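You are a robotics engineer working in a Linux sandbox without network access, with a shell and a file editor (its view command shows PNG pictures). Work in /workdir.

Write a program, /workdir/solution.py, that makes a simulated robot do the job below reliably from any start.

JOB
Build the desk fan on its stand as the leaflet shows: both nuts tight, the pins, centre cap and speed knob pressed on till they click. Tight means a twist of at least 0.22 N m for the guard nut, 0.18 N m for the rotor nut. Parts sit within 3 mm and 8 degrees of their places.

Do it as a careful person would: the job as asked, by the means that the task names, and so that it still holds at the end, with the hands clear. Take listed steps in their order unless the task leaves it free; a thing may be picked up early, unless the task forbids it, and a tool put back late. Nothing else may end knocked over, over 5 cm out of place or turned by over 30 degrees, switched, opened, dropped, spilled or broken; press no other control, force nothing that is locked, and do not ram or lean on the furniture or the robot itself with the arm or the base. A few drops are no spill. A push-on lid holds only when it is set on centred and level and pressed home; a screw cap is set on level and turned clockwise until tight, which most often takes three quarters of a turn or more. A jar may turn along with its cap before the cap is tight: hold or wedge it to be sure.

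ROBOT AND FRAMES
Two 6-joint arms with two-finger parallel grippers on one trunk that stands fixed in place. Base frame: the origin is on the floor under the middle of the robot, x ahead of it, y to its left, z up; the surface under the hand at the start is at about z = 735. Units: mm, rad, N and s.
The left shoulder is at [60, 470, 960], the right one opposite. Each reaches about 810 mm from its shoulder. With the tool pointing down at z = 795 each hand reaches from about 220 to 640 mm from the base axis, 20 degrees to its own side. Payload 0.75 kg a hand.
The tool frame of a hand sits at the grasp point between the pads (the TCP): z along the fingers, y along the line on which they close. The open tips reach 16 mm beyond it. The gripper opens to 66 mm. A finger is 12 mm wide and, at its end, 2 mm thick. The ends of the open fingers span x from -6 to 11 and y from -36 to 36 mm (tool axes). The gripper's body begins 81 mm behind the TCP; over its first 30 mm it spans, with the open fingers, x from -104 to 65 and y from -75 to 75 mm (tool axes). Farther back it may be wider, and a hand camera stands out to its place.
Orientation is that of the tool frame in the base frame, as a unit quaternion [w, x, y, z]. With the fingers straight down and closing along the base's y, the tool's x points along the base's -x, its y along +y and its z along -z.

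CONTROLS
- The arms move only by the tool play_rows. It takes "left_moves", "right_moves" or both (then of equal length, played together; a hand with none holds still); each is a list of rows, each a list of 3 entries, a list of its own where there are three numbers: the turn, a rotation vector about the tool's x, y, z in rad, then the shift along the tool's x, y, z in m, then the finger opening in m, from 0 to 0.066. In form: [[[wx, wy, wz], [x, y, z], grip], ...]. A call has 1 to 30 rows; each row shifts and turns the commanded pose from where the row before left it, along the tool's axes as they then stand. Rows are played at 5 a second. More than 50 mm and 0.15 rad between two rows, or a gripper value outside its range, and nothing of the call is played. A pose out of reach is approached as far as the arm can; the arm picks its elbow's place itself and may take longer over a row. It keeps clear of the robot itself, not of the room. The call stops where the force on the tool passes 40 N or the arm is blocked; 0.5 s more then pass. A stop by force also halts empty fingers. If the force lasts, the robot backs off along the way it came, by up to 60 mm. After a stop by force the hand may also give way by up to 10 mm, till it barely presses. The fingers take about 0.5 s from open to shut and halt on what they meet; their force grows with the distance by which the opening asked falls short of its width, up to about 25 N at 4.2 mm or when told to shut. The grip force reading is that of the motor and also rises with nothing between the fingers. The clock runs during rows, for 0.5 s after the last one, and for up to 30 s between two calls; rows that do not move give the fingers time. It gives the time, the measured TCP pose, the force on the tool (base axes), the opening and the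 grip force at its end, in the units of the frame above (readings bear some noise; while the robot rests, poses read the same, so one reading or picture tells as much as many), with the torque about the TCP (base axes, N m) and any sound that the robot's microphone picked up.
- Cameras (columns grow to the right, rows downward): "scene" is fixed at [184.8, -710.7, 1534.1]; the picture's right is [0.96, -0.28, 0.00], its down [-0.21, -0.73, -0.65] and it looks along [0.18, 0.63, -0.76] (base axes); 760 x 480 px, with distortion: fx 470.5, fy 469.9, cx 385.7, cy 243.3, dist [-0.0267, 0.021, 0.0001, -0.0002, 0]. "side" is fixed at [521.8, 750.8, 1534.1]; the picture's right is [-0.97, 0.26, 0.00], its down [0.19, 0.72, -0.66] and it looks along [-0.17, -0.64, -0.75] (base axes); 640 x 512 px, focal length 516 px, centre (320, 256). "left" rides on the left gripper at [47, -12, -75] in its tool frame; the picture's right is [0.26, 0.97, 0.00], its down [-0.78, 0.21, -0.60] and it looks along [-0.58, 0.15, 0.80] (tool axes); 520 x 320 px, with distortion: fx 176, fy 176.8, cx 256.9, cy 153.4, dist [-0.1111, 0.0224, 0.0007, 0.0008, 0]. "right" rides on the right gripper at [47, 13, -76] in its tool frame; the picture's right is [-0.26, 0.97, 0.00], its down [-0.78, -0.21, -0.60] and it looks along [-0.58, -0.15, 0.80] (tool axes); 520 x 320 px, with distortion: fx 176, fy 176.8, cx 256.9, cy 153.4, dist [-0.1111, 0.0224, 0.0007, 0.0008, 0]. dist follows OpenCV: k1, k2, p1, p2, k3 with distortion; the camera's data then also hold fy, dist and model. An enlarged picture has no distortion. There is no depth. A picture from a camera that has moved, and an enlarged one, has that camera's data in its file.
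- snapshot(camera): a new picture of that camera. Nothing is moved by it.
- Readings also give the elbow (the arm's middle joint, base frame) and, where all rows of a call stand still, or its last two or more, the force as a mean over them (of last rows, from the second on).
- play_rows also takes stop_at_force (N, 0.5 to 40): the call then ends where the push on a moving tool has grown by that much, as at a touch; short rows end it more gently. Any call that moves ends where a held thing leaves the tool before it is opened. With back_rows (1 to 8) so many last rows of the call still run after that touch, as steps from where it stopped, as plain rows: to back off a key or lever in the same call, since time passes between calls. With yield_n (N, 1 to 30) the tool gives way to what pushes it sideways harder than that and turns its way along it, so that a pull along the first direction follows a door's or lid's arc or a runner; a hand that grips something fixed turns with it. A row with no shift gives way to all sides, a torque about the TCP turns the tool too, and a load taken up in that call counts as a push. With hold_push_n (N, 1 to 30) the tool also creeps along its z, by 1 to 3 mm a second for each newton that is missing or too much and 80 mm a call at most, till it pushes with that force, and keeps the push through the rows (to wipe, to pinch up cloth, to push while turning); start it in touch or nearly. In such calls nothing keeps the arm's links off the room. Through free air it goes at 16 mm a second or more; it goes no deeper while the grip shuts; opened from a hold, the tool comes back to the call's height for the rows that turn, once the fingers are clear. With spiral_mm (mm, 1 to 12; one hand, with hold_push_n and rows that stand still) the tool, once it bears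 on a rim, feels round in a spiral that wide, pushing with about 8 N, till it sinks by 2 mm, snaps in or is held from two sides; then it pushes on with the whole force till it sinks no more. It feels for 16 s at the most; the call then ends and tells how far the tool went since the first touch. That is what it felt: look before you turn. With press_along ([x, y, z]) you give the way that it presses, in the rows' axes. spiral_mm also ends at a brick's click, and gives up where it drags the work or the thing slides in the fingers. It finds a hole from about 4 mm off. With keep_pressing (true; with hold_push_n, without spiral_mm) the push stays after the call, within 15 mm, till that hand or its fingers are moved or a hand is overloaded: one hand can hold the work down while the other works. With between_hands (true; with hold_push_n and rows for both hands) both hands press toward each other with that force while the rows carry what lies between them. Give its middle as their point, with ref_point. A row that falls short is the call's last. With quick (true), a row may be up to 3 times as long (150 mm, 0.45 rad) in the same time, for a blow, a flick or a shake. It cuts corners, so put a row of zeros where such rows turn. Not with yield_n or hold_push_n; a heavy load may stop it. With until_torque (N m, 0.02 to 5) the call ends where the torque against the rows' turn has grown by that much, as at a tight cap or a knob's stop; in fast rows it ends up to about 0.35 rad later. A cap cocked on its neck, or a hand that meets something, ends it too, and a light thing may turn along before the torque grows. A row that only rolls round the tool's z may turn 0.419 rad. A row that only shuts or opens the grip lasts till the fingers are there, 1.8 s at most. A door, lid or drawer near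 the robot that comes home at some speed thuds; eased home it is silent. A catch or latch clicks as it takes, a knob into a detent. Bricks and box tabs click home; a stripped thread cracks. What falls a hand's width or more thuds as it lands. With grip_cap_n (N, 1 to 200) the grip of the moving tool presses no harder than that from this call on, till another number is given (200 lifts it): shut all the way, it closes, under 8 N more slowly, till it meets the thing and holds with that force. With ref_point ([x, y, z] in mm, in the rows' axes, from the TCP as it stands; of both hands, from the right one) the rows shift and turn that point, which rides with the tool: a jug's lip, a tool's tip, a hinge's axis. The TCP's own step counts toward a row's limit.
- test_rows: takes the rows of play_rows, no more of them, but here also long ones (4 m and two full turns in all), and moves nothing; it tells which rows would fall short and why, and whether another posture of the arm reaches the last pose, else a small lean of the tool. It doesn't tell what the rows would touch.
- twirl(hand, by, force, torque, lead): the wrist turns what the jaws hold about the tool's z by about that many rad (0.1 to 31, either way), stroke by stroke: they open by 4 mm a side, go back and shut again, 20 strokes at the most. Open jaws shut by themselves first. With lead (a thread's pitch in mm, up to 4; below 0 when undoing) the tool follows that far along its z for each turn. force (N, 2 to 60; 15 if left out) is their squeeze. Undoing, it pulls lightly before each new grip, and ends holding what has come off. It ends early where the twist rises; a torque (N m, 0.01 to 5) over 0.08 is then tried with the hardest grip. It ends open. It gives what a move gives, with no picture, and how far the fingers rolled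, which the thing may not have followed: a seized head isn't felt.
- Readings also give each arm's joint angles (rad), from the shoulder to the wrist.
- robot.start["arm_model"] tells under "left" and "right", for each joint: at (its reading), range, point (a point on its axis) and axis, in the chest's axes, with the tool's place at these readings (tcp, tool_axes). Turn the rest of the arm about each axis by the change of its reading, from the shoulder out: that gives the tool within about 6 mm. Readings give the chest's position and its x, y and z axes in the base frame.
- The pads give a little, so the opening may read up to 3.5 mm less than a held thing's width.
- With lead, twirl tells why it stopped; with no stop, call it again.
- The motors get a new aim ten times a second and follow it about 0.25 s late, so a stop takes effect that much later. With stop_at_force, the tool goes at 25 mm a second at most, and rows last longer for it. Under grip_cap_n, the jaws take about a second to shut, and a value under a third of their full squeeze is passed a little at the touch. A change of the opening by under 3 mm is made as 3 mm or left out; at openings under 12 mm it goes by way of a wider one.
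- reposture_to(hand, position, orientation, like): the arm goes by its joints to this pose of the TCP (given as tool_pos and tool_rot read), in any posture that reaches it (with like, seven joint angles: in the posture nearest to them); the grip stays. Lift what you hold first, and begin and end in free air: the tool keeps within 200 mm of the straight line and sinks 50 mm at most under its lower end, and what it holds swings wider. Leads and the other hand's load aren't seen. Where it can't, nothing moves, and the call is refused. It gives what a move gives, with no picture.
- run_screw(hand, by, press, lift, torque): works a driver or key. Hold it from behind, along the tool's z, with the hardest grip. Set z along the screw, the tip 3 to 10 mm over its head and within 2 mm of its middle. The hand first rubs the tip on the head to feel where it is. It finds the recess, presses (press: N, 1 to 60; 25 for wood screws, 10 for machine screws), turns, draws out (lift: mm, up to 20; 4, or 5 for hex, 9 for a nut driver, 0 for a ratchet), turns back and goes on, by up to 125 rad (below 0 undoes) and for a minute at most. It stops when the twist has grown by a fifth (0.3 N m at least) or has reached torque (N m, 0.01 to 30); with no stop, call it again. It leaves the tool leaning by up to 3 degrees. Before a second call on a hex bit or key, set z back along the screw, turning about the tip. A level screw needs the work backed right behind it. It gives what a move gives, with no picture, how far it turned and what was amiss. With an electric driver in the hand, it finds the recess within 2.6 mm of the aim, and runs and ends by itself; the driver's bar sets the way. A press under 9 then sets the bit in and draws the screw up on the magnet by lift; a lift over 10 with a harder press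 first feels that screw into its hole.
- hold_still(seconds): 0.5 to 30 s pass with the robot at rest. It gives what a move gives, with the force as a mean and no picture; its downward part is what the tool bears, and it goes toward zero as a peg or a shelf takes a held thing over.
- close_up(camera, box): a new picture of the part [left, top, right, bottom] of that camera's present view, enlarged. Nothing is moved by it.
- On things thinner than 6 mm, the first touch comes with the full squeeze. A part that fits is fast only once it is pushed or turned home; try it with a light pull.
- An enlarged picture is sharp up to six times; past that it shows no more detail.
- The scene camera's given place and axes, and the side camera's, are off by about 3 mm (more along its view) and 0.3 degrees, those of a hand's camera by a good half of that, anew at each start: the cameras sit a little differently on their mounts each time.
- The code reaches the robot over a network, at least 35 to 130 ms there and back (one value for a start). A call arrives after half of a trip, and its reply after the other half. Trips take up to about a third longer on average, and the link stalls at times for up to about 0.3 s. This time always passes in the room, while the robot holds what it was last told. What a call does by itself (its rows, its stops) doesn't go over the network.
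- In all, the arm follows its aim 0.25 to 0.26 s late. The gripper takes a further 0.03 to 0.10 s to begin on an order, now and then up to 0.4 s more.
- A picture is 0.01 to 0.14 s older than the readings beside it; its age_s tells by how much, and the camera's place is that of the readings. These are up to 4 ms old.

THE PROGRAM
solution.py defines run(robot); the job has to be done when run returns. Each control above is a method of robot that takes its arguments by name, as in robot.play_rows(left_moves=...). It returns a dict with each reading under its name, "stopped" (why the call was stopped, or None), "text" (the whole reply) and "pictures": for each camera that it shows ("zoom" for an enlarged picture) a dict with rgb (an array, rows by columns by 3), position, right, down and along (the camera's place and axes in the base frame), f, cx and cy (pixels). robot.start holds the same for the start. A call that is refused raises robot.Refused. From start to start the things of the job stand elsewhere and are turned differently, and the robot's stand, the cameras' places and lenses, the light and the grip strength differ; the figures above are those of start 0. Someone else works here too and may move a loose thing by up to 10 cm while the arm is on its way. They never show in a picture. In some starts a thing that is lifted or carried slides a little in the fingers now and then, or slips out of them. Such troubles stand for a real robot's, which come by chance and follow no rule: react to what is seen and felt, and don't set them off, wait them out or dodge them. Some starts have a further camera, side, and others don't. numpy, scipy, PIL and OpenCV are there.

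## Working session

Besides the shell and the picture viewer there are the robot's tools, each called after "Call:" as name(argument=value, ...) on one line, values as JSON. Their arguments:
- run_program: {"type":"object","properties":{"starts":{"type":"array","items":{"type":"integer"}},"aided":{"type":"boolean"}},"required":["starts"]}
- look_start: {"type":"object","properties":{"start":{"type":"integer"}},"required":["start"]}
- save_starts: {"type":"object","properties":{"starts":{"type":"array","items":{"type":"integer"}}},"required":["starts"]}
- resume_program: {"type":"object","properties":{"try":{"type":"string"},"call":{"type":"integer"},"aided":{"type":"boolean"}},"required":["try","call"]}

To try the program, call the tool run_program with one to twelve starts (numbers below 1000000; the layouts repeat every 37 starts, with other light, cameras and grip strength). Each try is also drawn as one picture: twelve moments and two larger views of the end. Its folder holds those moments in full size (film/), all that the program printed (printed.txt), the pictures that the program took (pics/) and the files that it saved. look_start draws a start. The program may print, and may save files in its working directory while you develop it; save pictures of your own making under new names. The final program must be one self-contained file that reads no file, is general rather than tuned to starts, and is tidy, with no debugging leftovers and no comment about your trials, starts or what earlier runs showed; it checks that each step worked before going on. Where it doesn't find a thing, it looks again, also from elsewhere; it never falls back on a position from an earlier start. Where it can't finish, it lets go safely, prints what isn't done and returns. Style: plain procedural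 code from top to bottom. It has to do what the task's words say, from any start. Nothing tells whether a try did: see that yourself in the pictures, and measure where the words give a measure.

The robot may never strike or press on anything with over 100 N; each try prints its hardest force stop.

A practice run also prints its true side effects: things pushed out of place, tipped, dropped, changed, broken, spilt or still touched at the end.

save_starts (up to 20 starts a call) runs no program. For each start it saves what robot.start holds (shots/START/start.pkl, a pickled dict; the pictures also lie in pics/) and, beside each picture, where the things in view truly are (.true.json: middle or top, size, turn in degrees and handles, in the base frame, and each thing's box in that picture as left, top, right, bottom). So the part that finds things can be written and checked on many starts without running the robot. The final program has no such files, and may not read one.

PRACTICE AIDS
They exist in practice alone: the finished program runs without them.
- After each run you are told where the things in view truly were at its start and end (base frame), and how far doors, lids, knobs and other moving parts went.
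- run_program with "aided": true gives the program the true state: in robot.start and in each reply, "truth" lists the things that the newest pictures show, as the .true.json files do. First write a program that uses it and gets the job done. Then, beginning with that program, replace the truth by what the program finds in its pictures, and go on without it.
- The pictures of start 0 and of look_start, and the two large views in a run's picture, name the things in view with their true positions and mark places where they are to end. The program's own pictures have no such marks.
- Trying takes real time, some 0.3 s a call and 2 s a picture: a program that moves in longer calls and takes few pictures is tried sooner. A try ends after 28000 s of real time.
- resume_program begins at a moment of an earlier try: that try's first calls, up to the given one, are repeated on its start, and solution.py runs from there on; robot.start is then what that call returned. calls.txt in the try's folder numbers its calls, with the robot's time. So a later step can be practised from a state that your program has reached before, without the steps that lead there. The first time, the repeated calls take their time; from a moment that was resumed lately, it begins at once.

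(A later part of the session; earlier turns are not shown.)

```bash
cd /workdir/dev/src; cat 50_motion.py 55_looking.py 60_planning.py
```

```text
# ---------------------------------------------------------------- moving an arm

def joints_to(hand, T, any_angle=False):
    """What the joints will read when the tool truly stands at T, or None."""
    q = joints_for(hand, T @ inv(NODES[hand]["pose"]), any_angle=True)
    if q is None:
        return None
    q = q - NODES[hand + " arm"]["pose"]
    return q if any_angle or ((q > LOWEST + 0.03) & (q < HIGHEST - 0.03)).all() else None


def true_tool(hand, q):
    return tool_at(hand, q + NODES[hand + " arm"]["pose"]) @ NODES[hand]["pose"]


def between(A, B, step=10.0):
    """Poses on the straight way from A to B, without A."""
    way = gap(A, B)
    n = int(np.ceil(max(norm(way[:3]) / step, norm(way[3:]) * 250 / step, 1e-6)))
    return [nudged(A, way * k / n) for k in range(1, n + 1)]


def send(hand, aims, opening=None, **options):
    """Plays joint aims, split into rows that are short enough."""
    arm, rows = ARMS[hand], []
    arm["opening"] = arm["opening"] if opening is None else opening
    for aim in aims:
        for n in itertools.count(1):
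            poses = [tool_at(hand, arm["aim"] + (aim - arm["aim"]) * k / n) for k in range(n + 1)]
            piece = [row_between(A, B, arm["opening"]) for A, B in zip(poses, poses[1:])]
            if all(norm(turn) < 0.145 and norm(shift) < 0.045 for turn, shift, _ in piece):
                break
        rows, arm["aim"] = rows + piece, aim
    for k in range(0, len(rows), 30):
        reply = JOB.robot.play_rows(**{hand + "_moves": rows[k:k + 30]}, **options)
        take_readings(reply)
        if reply["stopped"]:
            break
    return reply


def rebase(hand):
    """In free air the aim lies within the joints' play; whatever seems to lie beyond is drift."""
    arm = ARMS[hand]
    arm["side"] = np.clip((arm["aim"] - arm["q"] - SAG) / arm["play"], -1, 1)
    arm["aim"] = arm["q"] + SAG + arm["side"] * arm["play"]


def lead(hand, path, opening=None, rest=0, **options):
    """Leads the joints along a path of readings, with aims that are ahead of it by their play."""
    arm, aims = ARMS[hand], []
    for last, q in zip([arm["q"]] + path, path):
        arm["side"] = arm["side"] + np.clip(abs(q - last) / 0.002, 0, 1) * (np.sign(q - last) - arm["side"])
        aims.append(q + SAG + arm["side"] * arm["play"])
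    return send(hand, aims + aims[-1:] * rest, opening, **options)


def follow(hand, path, opening=None, rest=0):
    """Moves through free air, and learns the joints' play from short moves that reverse them."""
    arm = ARMS[hand]
    start, side = arm["q"], arm["side"]
    reply = lead(hand, path, opening, rest)
    if norm(path[-1] - start) < 0.2:
        arm["play"] = np.clip(arm["play"] + 0.06 * (path[-1] - arm["q"]) * (arm["side"] - side), PLAY / 2, PLAY * 2)
    rebase(hand)
    if reply["stopped"]:
        raise Trouble(f"the {hand} arm was stopped: {reply['stopped']}")
    return reply


def path_through(hand, poses):
    path = [joints_to(hand, T) for T in poses]
    if any(q is None for q in path):
        raise Trouble(f"out of the {hand} arm's reach")
    return path


def slide_to(hand, T, step=15.0, opening=None, rest=0):
    return follow(hand, path_through(hand, between(where(hand), T, step)), opening, rest)


def settle(hand, T, within=(0.7, 1.5, 0.8), point=(0, 0, 0), tries=6):
    """Corrects the tool until its point is at T within so many mm sideways, mm in height and degrees."""
    for _ in range(tries):
        miss = gap(where(hand) @ frame(point), T @ frame(point))
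        if norm(miss[:2]) < within[0] and abs(miss[2]) < within[1] and norm(miss[3:]) < within[2] * DEG:
            return True
        arm = ARMS[hand]
        weights = 1 / np.array([within[0]] * 2 + [within[1]] + [within[2] * DEG] * 3)
        J = jacobian(hand, arm["q"], apply(tool_at(hand, arm["q"]), point)) * weights[:, None]
        best = None
        for free in ([0, 1, 2, 3, 4, 5], [0, 2, 3, 4, 5], [0, 1, 3, 4, 5], [0, 3, 4, 5], [0, 2, 5], [2, 4], [0, 5]):
            step = np.zeros(6)
            step[free] = np.linalg.solve(J[:, free].T @ J[:, free] + np.eye(len(free)) / 0.03 ** 2,
                                         J[:, free].T @ (miss * weights))
            doubt = (0.2 * PLAY * abs(np.sign(step) - arm["side"]) + 0.0004) * (step != 0)
            cost = norm(miss * weights - J @ step) ** 2 + norm(J * doubt) ** 2
            best = min(best or (np.inf,), (cost, step), key=lambda b: b[0])
        follow(hand, [arm["q"] + 0.8 * best[1]])
    return False


def set_fingers(hand, opening, wait=2, **options):
    return send(hand, [ARMS[hand]["aim"]] * wait, opening, **options)


# ---------------------------------------------------------------- looking

def shape_of(name):
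    return SHAPES[NODES[name]["kind"]]


def parts():
    return [name for name, node in NODES.items() if "kind" in node]


def corners_of(name):
    return apply(where(name), shape_of(name)["edges"][:, :3])


def whole_view(camera):
    return dict(CAMERAS[camera], pose=where(camera + " camera"))


def zoom(camera, points, margin=0.0):
    """An enlarged picture of the points and margin mm around them, or None if they are out of view."""
    view = whole_view(camera)
    depth = apply(inv(view["pose"]), points)[:, 2]
    uv = project(view, points)[depth > 20]
    if not in_view(view, uv).any():
        return None
    pad = view["f"] * margin / depth[depth > 20].min()
    low, high = np.clip(uv.min(0) - pad, 0, view["size"]), np.clip(uv.max(0) + pad, 0, view["size"])
    half = view["size"] * np.clip(((high - low) / view["size"]).max(), 1 / 6, 1) / 2
    middle = np.clip((low + high) / 2, half, view["size"] - half)
    box = [int(round(v)) for v in (*(middle - half), *(middle + half))]
    picture = JOB.robot.close_up(camera=camera, box=box)["pictures"]["zoom"]
    return dict(view_of(picture, view["pose"]), camera=camera)


def arm_shape(hand):
    """The arm's links and the gripper's body, as far as they hide things from another camera."""
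    shape, body = new_shape(), new_shape()
    T, points, _ = linkage(hand, ARMS[hand]["q"] + NODES[hand + " arm"]["pose"])
    for a, b, r in ((points[0] - (0, 0, 150), points[0], 70), (points[0], points[2], 55), (points[2], points[3], 40),
                    (apply(T, (0, 0, -235)), apply(T, (0, 0, -110)), 42)):
        add_tube(shape, a, b, r)
    for x0, x1, y in ((-30, 30, 76), (-106, 65, 25)):
        add_block(body, rectangle(x0, x1, -y, y, -81), (0, 0, -60))
    return joined((shape, np.eye(4)), (body, T))


def screen_for(name, view):
    """All else that may hide the part in this view."""
    eye, target = view["pose"][:3, 3], where(name)[:3, 3]
    placed = [(finger_shape(ARMS[hand]["width"]), where(hand)) for hand in HANDS]
    placed += [(arm_shape(hand), np.eye(4)) for hand in HANDS if hand != view["camera"]]
    for other in parts():
        X = where(other)
        share = np.clip((X[:3, 3] - target) @ (eye - target) / norm(eye - target) ** 2, 0, 1)
        sizes = sum(norm(shape_of(n)["edges"][:, :3], axis=1).max() for n in (name, other))
        if other != name and norm(target + share * (eye - target) - X[:3, 3]) < sizes:
            placed.append((shape_of(other), X))
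    return joined(*placed)


def measure(name, view, least=0.55, shape=None):
    """Fits the part in the view and, if it is clearly there, takes that in. Gives the fit, or None."""
    if view is None:
        return None
    view["pose"] = where(view["camera"] + " camera")
    X, A = relative(name, view["camera"] + " camera")
    distance = norm(X[:3, 3] - view["pose"][:3, 3])
    sight = unit(X[:3, 3] - view["pose"][:3, 3])
    noise = spread(0.12, 0.15) + block_diag(np.outer(sight, sight) * (0.003 * distance) ** 2, np.zeros((3, 3)))
    if NODES[name].get("kind") in ROUND:
        noise[3:, 3:] += np.outer(X[:3, 2], X[:3, 2]) * 0.1 ** 2
    screen = None if shape else screen_for(name, view)
    found = fit(shape or shape_of(name), X, A @ JOB.cov @ A.T * 1.5 + noise, [view], screen)
    good = found["match"] > least and found["count"] > 25 and found["surprise"] < 40
    seen(name, view, shape or shape_of(name), found, screen, good, X)  # dev
    if good:
        damp = np.linalg.inv(np.eye(6) + found["info"] @ noise)
        learn(A, damp @ found["info"], damp @ found["pull"])
    return found if good else None


def look(camera, name, least=0.55):
    X, A = relative(name, camera + " camera")
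    doubt = np.sqrt(np.trace((A @ JOB.cov @ A.T)[:3, :3]))
    return measure(name, zoom(camera, corners_of(name), 3 + 2 * doubt), least)


def find_own_fingers(hand):
    """Where the hand's camera sits, from the outline of the open fingers."""
    shape = dict(finger_shape(ARMS[hand]["width"]), blocks=[])
    return measure(hand, zoom(hand, apply(where(hand), shape["edges"][:, :3]), 3), 0.6, shape)


# ---------------------------------------------------------------- planning grips and ways

TIP = np.array([3.0, 0.0, 15.0])  # where the fingers pinch, in the tool's frame
# kind: the width between the fingers, the height of the fingertips on the part, and the gap at each open finger
GRIPS = {"stand": (32, 101, 8), "knob": (26, 6, 7), "rear guard": (4, 34, 8), "guard nut": (50, 4.5, 7),
         "spacer": (20, 4, 7), "hub": (52, 8, 7), "blade": (11, 18, 6), "cover": (52, 7, 7),
         "rotor nut": (28, 6, 7), "front guard": (44, 53, 8), "pin": (13, 4.2, 6), "cap": (38, 3.5, 7)}


def tips_at(p, yaw, tilt):
    """The tool's pose with the lower corner of its fingertips at the height of p."""
    return pointing(np.add(p, (0, 0, 4 * abs(np.sin(tilt)))), yaw, tilt) @ frame(-TIP)


def raised(T, mm):
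    return moved(T, (0, 0, mm))


def hand_balls(opening):
    """Balls (place and radius) that fill the hand."""
    balls = [(x, side * (opening / 2 + y), z, r) for side in (-1, 1)
             for z, x0, x1, y, r in ((15, 0, 7.5, 1, 1), (9, -1.5, 8, 2.3, 2), (1, -3, 8.5, 4.3, 3),
                                     (-9, -5, 9, 6.8, 4.7), (-22, -7, 10, 10, 7), (-42, -17, 16, 14, 10),
                                     (-65, -17, 16, 14, 10))
             for x in (x0, (x0 + x1) / 2, x1)]
    balls += [(x, y, -97, 17) for x in (-16, 16) for y in (-60, -30, 0, 30, 60)]
    balls += [(50, y, -84, 16) for y in (-12, 12)] + [(x, y, -103, 22) for x in (-84, -50) for y in (-8, 8)]
    balls += [(-88, 0, -135, 28), (-45, 0, -135, 28), (0, 0, -135, 42), (0, 0, -185, 38)]
    return np.array(balls, float)


def distances(shape, points):
    """How far each point lies from the shape's solids."""
    t, out = shape["tubes"], np.full(len(points), 1e3)
    if len(t):
        axis, length = unit(t[:, 3:6] - t[:, :3]), norm(t[:, 3:6] - t[:, :3], axis=1)
        along = points @ axis.T - (t[:, :3] * axis).sum(1)
        square = (points ** 2).sum(1)[:, None] - 2 * points @ t[:, :3].T + (t[:, :3] ** 2).sum(1) - along ** 2
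        radius = np.sqrt(np.maximum(square, 0))
        across = np.maximum(radius - t[:, 6:8].max(1), np.where(t[:, 8] > 0, t[:, 8] - radius, -1e3))
        beyond = np.maximum(-along, along - length)
        outside = np.hypot(np.maximum(across, 0), np.maximum(beyond, 0))
        out = (outside + np.minimum(np.maximum(across, beyond), 0)).min(1)
    for planes in shape["blocks"]:
        out = np.minimum(out, (points @ planes[:, :3].T - planes[:, 3]).max(1))
    return out


def obstacles(*left_out):
    """What a hand must keep clear of: each thing's shape, the inverse of its pose, and its size."""
    things = [(shape_of(name), where(name)) for name in parts() if name not in left_out] + JOB.fixtures
    return [(shape, inv(X), norm(shape["edges"][:, :3], axis=1).max()) for shape, X in things]


def room_around(balls, things, enough=30.0):
    """Each ball's distance to the nearest thing, as far as it is less than enough."""
    room = np.full(len(balls), enough)
    for shape, back, size in things:
        points = apply(back, balls[:, :3])
        near = norm(points, axis=1) < size + balls[:, 3] + enough
        if near.any():
            room[near] = np.minimum(room[near], distances(shape, points[near]) - balls[near, 3])
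    return room


def forearm_balls(hand, q):
    _, points, _ = linkage(hand, q)
    return np.c_[np.linspace(points[3], points[2], 6), np.full(6, 40.0)]


def pose_cost(hand, T, opening, things, rise):
    """How awkward it is to come down by rise mm to T with the fingers so far open; infinite if it cannot be."""
    low, high = joints_to(hand, T), joints_to(hand, raised(T, rise))
    if low is None or high is None:
        return np.inf
    balls = hand_balls(opening)
    wanted = np.clip(2 + 0.12 * (15 - balls[:, 2]), 2, 14)
    balls[:, :3] = apply(T, balls[:, :3])
    lifts = np.linspace(0, rise, 4)
    swept = np.concatenate([balls + (0, 0, z, 0) for z in lifts])
    room = room_around(swept, things).reshape(len(lifts), -1).min(0)
    room = np.minimum(room, balls[:, 2] - balls[:, 3] - JOB.table + 2 * (balls[:, 3] < 2.5))
    share = min((room / wanted).min(), room_around(forearm_balls(hand, low), things).min() / 15)
    if share < 0.5:
        return np.inf
    elbow = min(low[2], high[2])
    roll = max(abs(low[[3, 5]]).max(), abs(high[[3, 5]]).max())
    return (3 * max(1.6 - share, 0) ** 2 + 12 * max(0.95 - elbow, 0) ** 2 + 4 * max(0.6 - low[4], 0)
            + 8 * max(roll - 2.5, 0) + 0.1 * abs(low[5]) + 2 * np.arccos(np.clip(-T[2, 2], -1, 1)) ** 2)


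def grips_on(kind, X):
    """The tool poses that hold a part which stands, or lies, at X; each with the width between the fingers."""
    width, height, _ = GRIPS[kind]
    tilts, turns = np.array([0, 15, 28, 40]) * DEG, np.arange(24) * PI / 12
    if lean_of(X) > 45 * DEG:
        middle, heading = apply(X, (0, 0, 6)), np.arctan2(-X[1, 2], -X[0, 2])
        return [(tips_at((*middle[:2], JOB.table + 3.5), heading + turn, tilt * DEG), width)
                for turn in (0, PI) for tilt in (-30, -15, 0, 15, 30, 38, 45)]
    if kind == "blade":
        return [(X @ tips_at((0, 0, height), k * PI / 2, tilt), (width, 6.4)[k % 2]) for k in range(4)
                for tilt in tilts]
    if kind == "rear guard":
        return [(X @ upright(yaw=turn) @ tips_at((89, 0, height), side * PI / 2, tilt), width)
                for turn in turns[np.isin(np.arange(24) % 6, (0, 1, 5))] for side in (-1, 1) for tilt in tilts]
    return [(X @ tips_at((0, 0, height), turn, tilt), width) for turn in turns for tilt in tilts]


def plan(name, goals, rise, X=None, hands=HANDS, allowed=None):
    """The easiest way to take the part from X to one of the goals: cost, hand, grip (in the part's frame), width."""
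    kind, X = NODES[name]["kind"], where(name) if X is None else X
    others = obstacles(name)
    with_it = others + [(shape_of(name), inv(X), 250.0)]
    best, known = {"cost": np.inf}, {}
    for hand, (T, width) in itertools.product(hands, grips_on(kind, X)):
        grip = inv(X) @ T
        if allowed and not allowed(grip):
            continue
        taking = pose_cost(hand, T, width + 2 * GRIPS[kind][2], with_it, 35)
        for goal in goals if taking < best["cost"] else ():
            key = (hand, width, *np.round((goal @ grip)[:3].ravel(), 1))
            if key not in known:
                known[key] = pose_cost(hand, goal @ grip, width + 8, others, rise)
            if taking + known[key] < best["cost"]:
                best = {"cost": taking + known[key], "hand": hand, "grip": grip, "width": width, "goal": goal}
    return best


def held_by(hand):
    return next((name for name in parts() if NODES[name]["parent"] == hand), None)


def way_is_clear(hand, path, opening, things):
    balls, load = hand_balls(opening), held_by(hand)
    if load:
        points = apply(NODES[load]["pose"], shape_of(load)["edges"][:, :3])
        balls = np.r_[balls, np.c_[points, np.zeros(len(points))][::max(1, len(points) // 80)]]
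    swept = []
    for a, b in zip(path, path[1:]):
        for q in np.linspace(a, b, 2 + int(norm(b - a) / 0.05)):
            swept += [np.c_[apply(true_tool(hand, q), balls[:, :3]), balls[:, 3]], forearm_balls(hand, q)]
    swept = np.concatenate(swept)
    return min(room_around(swept, things).min(), (swept[:, 2] - swept[:, 3]).min() - JOB.table) > 16


def column(hand, T, rise):
    """Joint readings from T straight up by rise, or as far as the arm reaches."""
    path = [joints_to(hand, raised(T, z)) for z in np.linspace(0, rise, 1 + int(np.ceil(rise / 25)))]
    return list(itertools.takewhile(lambda q: q is not None, path))


def travel(hand, T, opening=None):
    """Goes up, across and down to T, as low as is clear."""
    start, things = where(hand), obstacles(held_by(hand))
    widest = max(ARMS[hand]["opening"], opening or 0)
    home = joints_to(hand, pointing((330, 300 * SIDE[hand], JOB.table + 330), -0.55 * SIDE[hand], 20 * DEG))
    for via in ([], [home]):
        for level in np.arange(min(start[2, 3], T[2, 3]), JOB.table + 380, 25):
            rising = [ARMS[hand]["q"]] + column(hand, start, max(level - start[2, 3], 0))[1:]
            sinking = column(hand, T, max(level - T[2, 3], 0))[::-1]
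            if sinking and way_is_clear(hand, rising[-1:] + via + sinking[:1], widest, things):
                return follow(hand, rising[1:] + via + sinking, opening, rest=1)
    raise Trouble(f"no clear way for the {hand} arm")


def park(hand):
    T = pointing((230, 560 * SIDE[hand], JOB.table + 290), 0.5 * SIDE[hand])
    if norm(gap(where(hand), T)[:3]) > 40:
        travel(hand, T)
```

```bash
cd /workdir/dev; cat exp/base.py exp/lib1.py exp/e6.py; cat build.py x.sh L V lib.py common.py mont.py
```

```text
import pickle, traceback, os, time
np.set_printoptions(precision=2,suppress=True,linewidth=200)
DEV=SimpleNamespace(n=0,log=open('log.txt','w'),data=[],t=0.0,calls=0,hand=None,real=time.time())
def say(*a):
    print('%6.1f c%d'%(DEV.t,DEV.calls),*a,file=DEV.log,flush=True)
def drawn(view, items, screen=None, text=None):
    im=view['rgb'][:,:,::-1].astype(np.float32);im=np.ascontiguousarray(np.clip(im*np.clip(110/im.mean(),1,2.5),0,255).astype(np.uint8))
    for k,(shape,X) in enumerate(items):
        m=sample(shape,X,view,screen,5.0,900)
        if not len(m['w']): continue
        uv,n,J=imaged(m,X,view);off,cl=nearest_edges(view,uv,n,2.5)
        for p,ok in zip(uv,(cl>0.5)&(abs(off)<1.3)):
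            cv2.circle(im,tuple(int(v) for v in np.round(p*16)),12,(0,255,0) if ok else (0,0,255),-1,cv2.LINE_AA,4)
    if text: cv2.putText(im,text,(3,14),0,0.5,(0,255,255),1)
    return im
def seen(name,view,shape,found,screen,good,X):
    DEV.n+=1;g=gap(X,found['pose'])
    txt='%03d %s %s m%.2f n%d s%.0f %s'%(DEV.n,view['camera'],name,found['match'],found['count'],found['surprise'],'' if good else 'BAD')
    say('  see',txt,g[:3].round(1),(g[3:]/DEG).round(1))
    cv2.imwrite('v%03d.jpg'%DEV.n,drawn(view,[(shape,found['pose'])],screen,txt),[1,85])
    if view['camera'] in HANDS: DEV.data.append(dict(n=DEV.n,name=name,cam=view['camera'],q=ARMS[view['camera']]['q'].copy(),rel=inv(view['pose'])@found['pose'],R=view['pose'][:3,:3],info=found['info'],good=good,parent=NODES[name]['parent'],match=found['match']))
def photo(camera,p,size=30,text=''):
    v=zoom(camera,np.array([p],float),size)
    if v is not None:
        DEV.n+=1;cv2.imwrite('v%03d.jpg'%DEV.n,drawn(v,[],None,'%03d %s'%(DEV.n,text)),[1,85]);say('  photo',DEV.n,camera,text)
class Spy:
    def __init__(s,r): s.r=r;s.start=r.start;s.Refused=r.Refused
    def __getattr__(s,k):
        def f(**kw):
            r=getattr(s.r,k)(**kw);DEV.calls+=1
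            if 'time' in r:
                DEV.t=r['time']
                extra=[l for l in r['text'].split('\n') if not l.startswith(('time:','left_','right_','chest','left joints allow','right joints allow'))]
                if extra or r.get('stopped'): say('  <',k,r.get('stopped'),extra)
            return r
        return f
KIND={'fan stand':'stand','brass spacer':'spacer','rotor hub':'hub','fan blade':'blade','hub cover':'cover','guard pin':'pin'}
def true_pose(t):
    k=KIND.get(t['name'],t['name']);X=upright(*t['centre'][:2],735,t['yaw']*DEG)
    if k=='stand': X=X@upright(0,35)
    if k=='blade': X=X@upright(-29,0)
    if k=='pin': X=X@frame((0,0,6.45),rot((0,PI/2,0)))
    return k,X
def from_truth(truth):
    n={}
    for t in truth:
        k,X=true_pose(t);n[k]=n.get(k,0)+1
        add_node(k+(' %d'%n[k] if k in('blade','pin') else ''),None,X,spread((2,2,0.1),(0.05,0.05,0.01 if k in ROUND and k!='pin' else 3)),kind=k)
def run(robot):
    try: main(Spy(robot))
    except Exception: print(traceback.format_exc()[-700:]);say(traceback.format_exc())
    say('end; real',round(time.time()-DEV.real))
    pickle.dump((DEV.data,NODES,JOB.cov,ARMS,CAMERAS and {k:{a:b for a,b in v.items() if a in('pose','f','dist','centre','size')} for k,v in CAMERAS.items()}),open('state.pkl','wb'))
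def swing(hand,T,opening=None,rest=1):
    q=joints_to(hand,T)
    if q is None: raise Trouble('reach')
    follow(hand,[q],opening,rest)
def azimuth(hand,p): return np.arctan2(*(np.array(p)-SHOULDER[hand])[1::-1])
def state(h,tag=''):
    a=ARMS[h];say(tag,'tip',apply(where(h),TIP).round(1),'w',a['width'],'F',a['force'],'pre',gap(tool_at(h,a['q']),tool_at(h,a['aim']-SAG))[:3].round(1))
def rel(name,other='stand'):
    g=inv(where(other))@where(name);return '%s rel %s %s'%(name,g[:3,3],(rotvec(g)/DEG).round(1))
def push_to(h,T,step=3,rest=0,**kw):
    return lead(h,path_through(h,between(where(h),T,step)),rest=rest,**kw)
def relax(h):
    ARMS[h]['side']=np.zeros(6);send(h,[ARMS[h]['q']+SAG])
def resync(h):
    ARMS[h]['side']=np.zeros(6);ARMS[h]['aim']=ARMS[h]['q']+SAG
def take(name,p):
    h=p['hand'];kind=NODES[name]['kind'];park('left' if h=='right' else 'right')
    T0=where(name)@p['grip'];off=inv(where(name))@T0;X0=where(name)
    def grasp():
        X=where(name)
        if kind in ROUND:
            X=frame(X[:3,3],rot(np.cross(X0[:3,2],X[:3,2]))@X0[:3,:3])
        return X@off
    travel(h,raised(grasp(),35),min(66,p['width']+2*GRIPS[kind][2]));look(h,name)
    slide_to(h,raised(grasp(),8),8,rest=1);look(h,name)
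    slide_to(h,grasp(),4);ok=settle(h,grasp(),(1,1,1),TIP);state(h,'at grasp %s'%ok)
    r=set_fingers(h,0,4);state(h,'closed')
    hang(name,h);loosen(name,spread((1.5,1.5,1),(2,3,2)));G=NODES[name]['pose'].copy()
    slide_to(h,raised(where(h),30),8,rest=1);look(h,name);say('shift',gap(G,NODES[name]['pose'])*[1,1,1,57,57,57],'in hand',NODES[name]['pose'][:3,3])
def variants(X,n): return [X@upright(yaw=k*2*PI/n) for k in range(n)]
def aim_for(h,name,X):
    """tool pose that puts the held part at X (round parts keep the tool's heading)"""
    T=X@inv(NODES[name]['pose'])
    if NODES[name]['kind'] in ROUND:
        T=X@upright(yaw=yaw_of(inv(X)@where(name)))@inv(NODES[name]['pose'])
    return T
def still(h,n): return [[[0,0,0],[0,0,0],ARMS[h]['opening']/1000]]*n
def spiral(h,mm,force):
    r=JOB.robot.play_rows(**{h+'_moves':still(h,5)},hold_push_n=force,spiral_mm=mm,press_along=(where(h)[:3,:3].T@[0,0,-1.]).tolist());take_readings(r);resync(h);return r
def press(h,force,n=10):
    r=JOB.robot.play_rows(**{h+'_moves':still(h,n)},hold_push_n=force,press_along=(where(h)[:3,:3].T@[0,0,-1.]).tolist());take_readings(r);resync(h);return r
def bring(name,locals_,gate,allowed=None):
    """pick and hover above the gate; returns hand and seat function"""
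    rise=gate-locals_[0][2,3]+12
    p=plan(name,[where('stand')@L for L in locals_],rise,allowed=allowed);say('PLAN',name,p['cost'],p.get('hand'),'tilt',np.arccos(-(where(name)@p['grip'])[2,2])/DEG)
    h=p['hand'];take(name,p);things=obstacles(name)
    L=min(locals_,key=lambda L:pose_cost(h,where('stand')@L@inv(NODES[name]['pose']),p['width']+8,things,rise))
    travel(h,raised(where('stand')@L@inv(NODES[name]['pose']),rise+12))
    at=lambda z:aim_for(h,name,where('stand')@frame((L[0,3],L[1,3],z),L[:3,:3]))
    loosen(name,spread(0.7,1));loosen('stand',spread((1,1,0),(0,0,0.5)));look(h,name);look(h,'stand');look('scene',name);look('scene','stand')
    return h,at
def height(name): return (inv(where('stand'))@where(name))[2,3]
def through(h,name,at,gate,depth=3.5,tol=0.6,sp=3):
    pt=NODES[name]['pose'][:3,3]
    slide_to(h,at(gate+3),4,rest=1);look(h,name);look(h,'stand');c=DEV.calls
    ok=settle(h,at(gate+2.5),(tol,1.2,0.8),pt,8);say('settled',ok,DEV.calls-c,rel(name))
    push_to(h,at(gate-depth),2,rest=1);state(h,'pushed');say(rel(name))
    if height(name)>gate-1.5:
        push_to(h,at(gate-depth-3),2,rest=1);state(h,'pushed more');say(rel(name))
    if height(name)>gate-1.5 and sp:
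        photo(h,where(name)[:3,3],40);relax(h);spiral(h,sp,10);state(h,'spiral');say(rel(name))
    loosen(name,spread(0.7,1));loosen('stand',spread((1,1,0),(0,0,0.5)));look(h,name);look(h,'stand');say('seen',rel(name))
def release(h,name,extra=10,rise=45):
    relax(h);set_fingers(h,min(66,ARMS[h]['width']+extra),2);hang(name,'stand');state(h,'released');rebase(h)
    slide_to(h,raised(where(h),rise),10,rest=1);loosen(name,spread((1,1,2),2));loosen('stand',spread((1,1,0),(0,0,0.5)))
    look(h,'stand');look(h,name);look('scene','stand');look('scene',name);say('DONE',rel(name))
def setup(robot):
    begin(robot);from_truth(robot.start['truth'])
    for k in HANDS: find_own_fingers(k)
    x=round(robot.start['truth'][0]['centre'][0])
    for k,p in zip(('knob','cap'),{358:((428,543),(286,358)),443:((228,522),(360,483))}[x]): add_node(k,None,upright(*p,735),spread((6,6,0.1),0.05),kind=k)
    for n in ('stand','knob','cap'): look('scene',n)
def twirl(h,**kw):
    r=JOB.robot.twirl(hand=h,**kw);take_readings(r);resync(h);ARMS[h]['opening']=ARMS[h]['width'];state(h,'twirled');return r
def main(robot):
    setup(robot)
    n='knob';h,at=bring(n,variants(upright(0,-112.1,20),24),28.2);through(h,n,at,28.2,sp=0)
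    for z in (20,15,10,5):
        r=push_to(h,at(z),3,rest=1);state(h,'press');say(rel(n))
        if 'click' in r['text']: break
    release(h,n)
    n='rear guard';h,at=bring(n,variants(upright(0,0,94.4),4),167);slide_to(h,at(114),10);settle(h,at(114),point=NODES[n]['pose'][:3,3]);through(h,n,at,97.7);release(h,n)
    n='guard nut';h,at=bring(n,variants(upright(0,0,98),24),167,lambda G:G[2,2]<-0.999);slide_to(h,at(118),10);through(h,n,at,109.5,sp=0);relax(h)
    for i in range(5):
        r=twirl(h,by=3.2,force=20,torque=0.3,lead=2.0);hang(n,'stand');loosen(n,spread((1,1,2),2));look(h,'stand');look(h,n);say(rel(n),rel('stand',None))
import sys,glob
parts=sorted(glob.glob('/workdir/dev/src/*.py'))
upto=sys.argv[2] if len(sys.argv)>2 else '99'
txt=''.join(open(f).read() for f in parts if f.split('/')[-1][:2]<=upto)
if len(sys.argv)>1 and sys.argv[1]!='-': txt+='\n'+open(sys.argv[1]).read()
open('/workdir/solution.py','w').write(txt.rstrip()+'\n')
compile(txt,'s','exec');print(len(txt.splitlines()),'lines')
cd /workdir/dev; cat exp/base.py "$@" > exp/cur.py; python build.py exp/cur.py
#!/bin/bash
# L start [run]: path of newest run folder
ls -d /workdir/runs/${2}*_start$1 | tail -1
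#!/bin/bash
# V start cols width n...  montage of v pictures of the newest run
d=$(/workdir/dev/L $1 $RUN); c=$2; w=$3; shift 3; f=""; for n in "$@"; do f="$f $d/v$(printf %03d $((10#$n))).jpg"; done
python /workdir/dev/mont.py /workdir/view/a.png $c $w 1.0 $f
import glob as _g, sys as _s
_s.path.insert(0,'/workdir/dev')
for _f in sorted(_g.glob('/workdir/dev/src/*.py')): exec(compile(open(_f).read(),_f,'exec'))
import pickle, json, time
from mont import mont
np.set_printoptions(precision=2,suppress=True,linewidth=200)
def draw(view, items, screen=None, scale=1, gain=1.2, text=None):
    im=np.clip(view['rgb'][:,:,::-1]*gain,0,255).astype(np.uint8)
    if scale!=1: im=cv2.resize(im,None,fx=scale,fy=scale,interpolation=cv2.INTER_CUBIC)
    im=np.ascontiguousarray(im)
    for k,(shape,X) in enumerate(items):
        m=sample(shape,X,view,screen,4.0,1500)
        if not len(m['w']): continue
        uv,n,J=imaged(m,X,view);off,cl=nearest_edges(view,uv,n,2.5)
        for p,ok in zip((uv+0.5)*scale-0.5,(cl>0.5)&(abs(off)<1.3)):
            cv2.circle(im,tuple(int(v) for v in np.round(p*16)),10,((0,255,0),(255,255,0),(0,255,255))[k%3] if ok else (0,0,255),-1,cv2.LINE_AA,4)
    if text: cv2.putText(im,text,(3,14),0,0.45,(0,255,255),1)
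    return im
import pickle, json, glob, numpy as np, cv2
def start(s): return pickle.load(open(f'/workdir/shots/{s}/start.pkl','rb'))
def truth(s):
    th={}
    for f in glob.glob(f'/workdir/shots/{s}/pics/*.true.json'):
        for t in json.load(open(f))['things']: th[(t['name'],tuple(t['centre']))]=t
    return list(th.values())
def loadpic(p):
    d=json.load(open(p[:-3]+'json')); d['rgb']=cv2.imread(p)[:,:,::-1].copy(); return d
def proj(p,X):
    R=np.array([p['right'],p['down'],p['along']]); c=(np.asarray(X,float)-p['position'])@R.T
    x=c[...,0]/c[...,2];y=c[...,1]/c[...,2]
    if 'dist' in p:
        k1,k2,p1,p2,k3=p['dist'];r2=x*x+y*y;s=1+k1*r2+k2*r2*r2+k3*r2**3
        x,y=x*s+2*p1*x*y+p2*(r2+2*x*x),y*s+p1*(r2+2*y*y)+2*p2*x*y
    return np.stack([p['f']*x+p['cx'],p.get('fy',p['f'])*y+p['cy']],-1)
import cv2, sys, numpy as np
def mont(files, out, cols=2, w=None, gain=1.0, labels=True):
    ims=[cv2.imread(f) if isinstance(f,str) else f for f in files]
    if w: ims=[cv2.resize(i,(w,int(i.shape[0]*w/i.shape[1])),interpolation=cv2.INTER_AREA if w<i.shape[1] else cv2.INTER_CUBIC) for i in ims]
    H=max(i.shape[0] for i in ims);W=max(i.shape[1] for i in ims)
    rows=(len(ims)+cols-1)//cols
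    o=np.zeros((rows*H,cols*W,3),np.uint8)
    for k,i in enumerate(ims):
        i=np.clip(i*gain,0,255).astype(np.uint8)
        if labels and isinstance(files[k],str) and files[k][-3:]!='jpg':
            cv2.putText(i,'/'.join(files[k].split('/')[-3::2])[:-4],(3,12),0,0.42,(0,255,255),1)
        o[k//cols*H:k//cols*H+i.shape[0],k%cols*W:k%cols*W+i.shape[1]]=i
    cv2.imwrite(out,o)
if __name__=='__main__':
    mont(sys.argv[5:],sys.argv[1],int(sys.argv[2]),int(sys.argv[3]) or None,float(sys.argv[4]))
```

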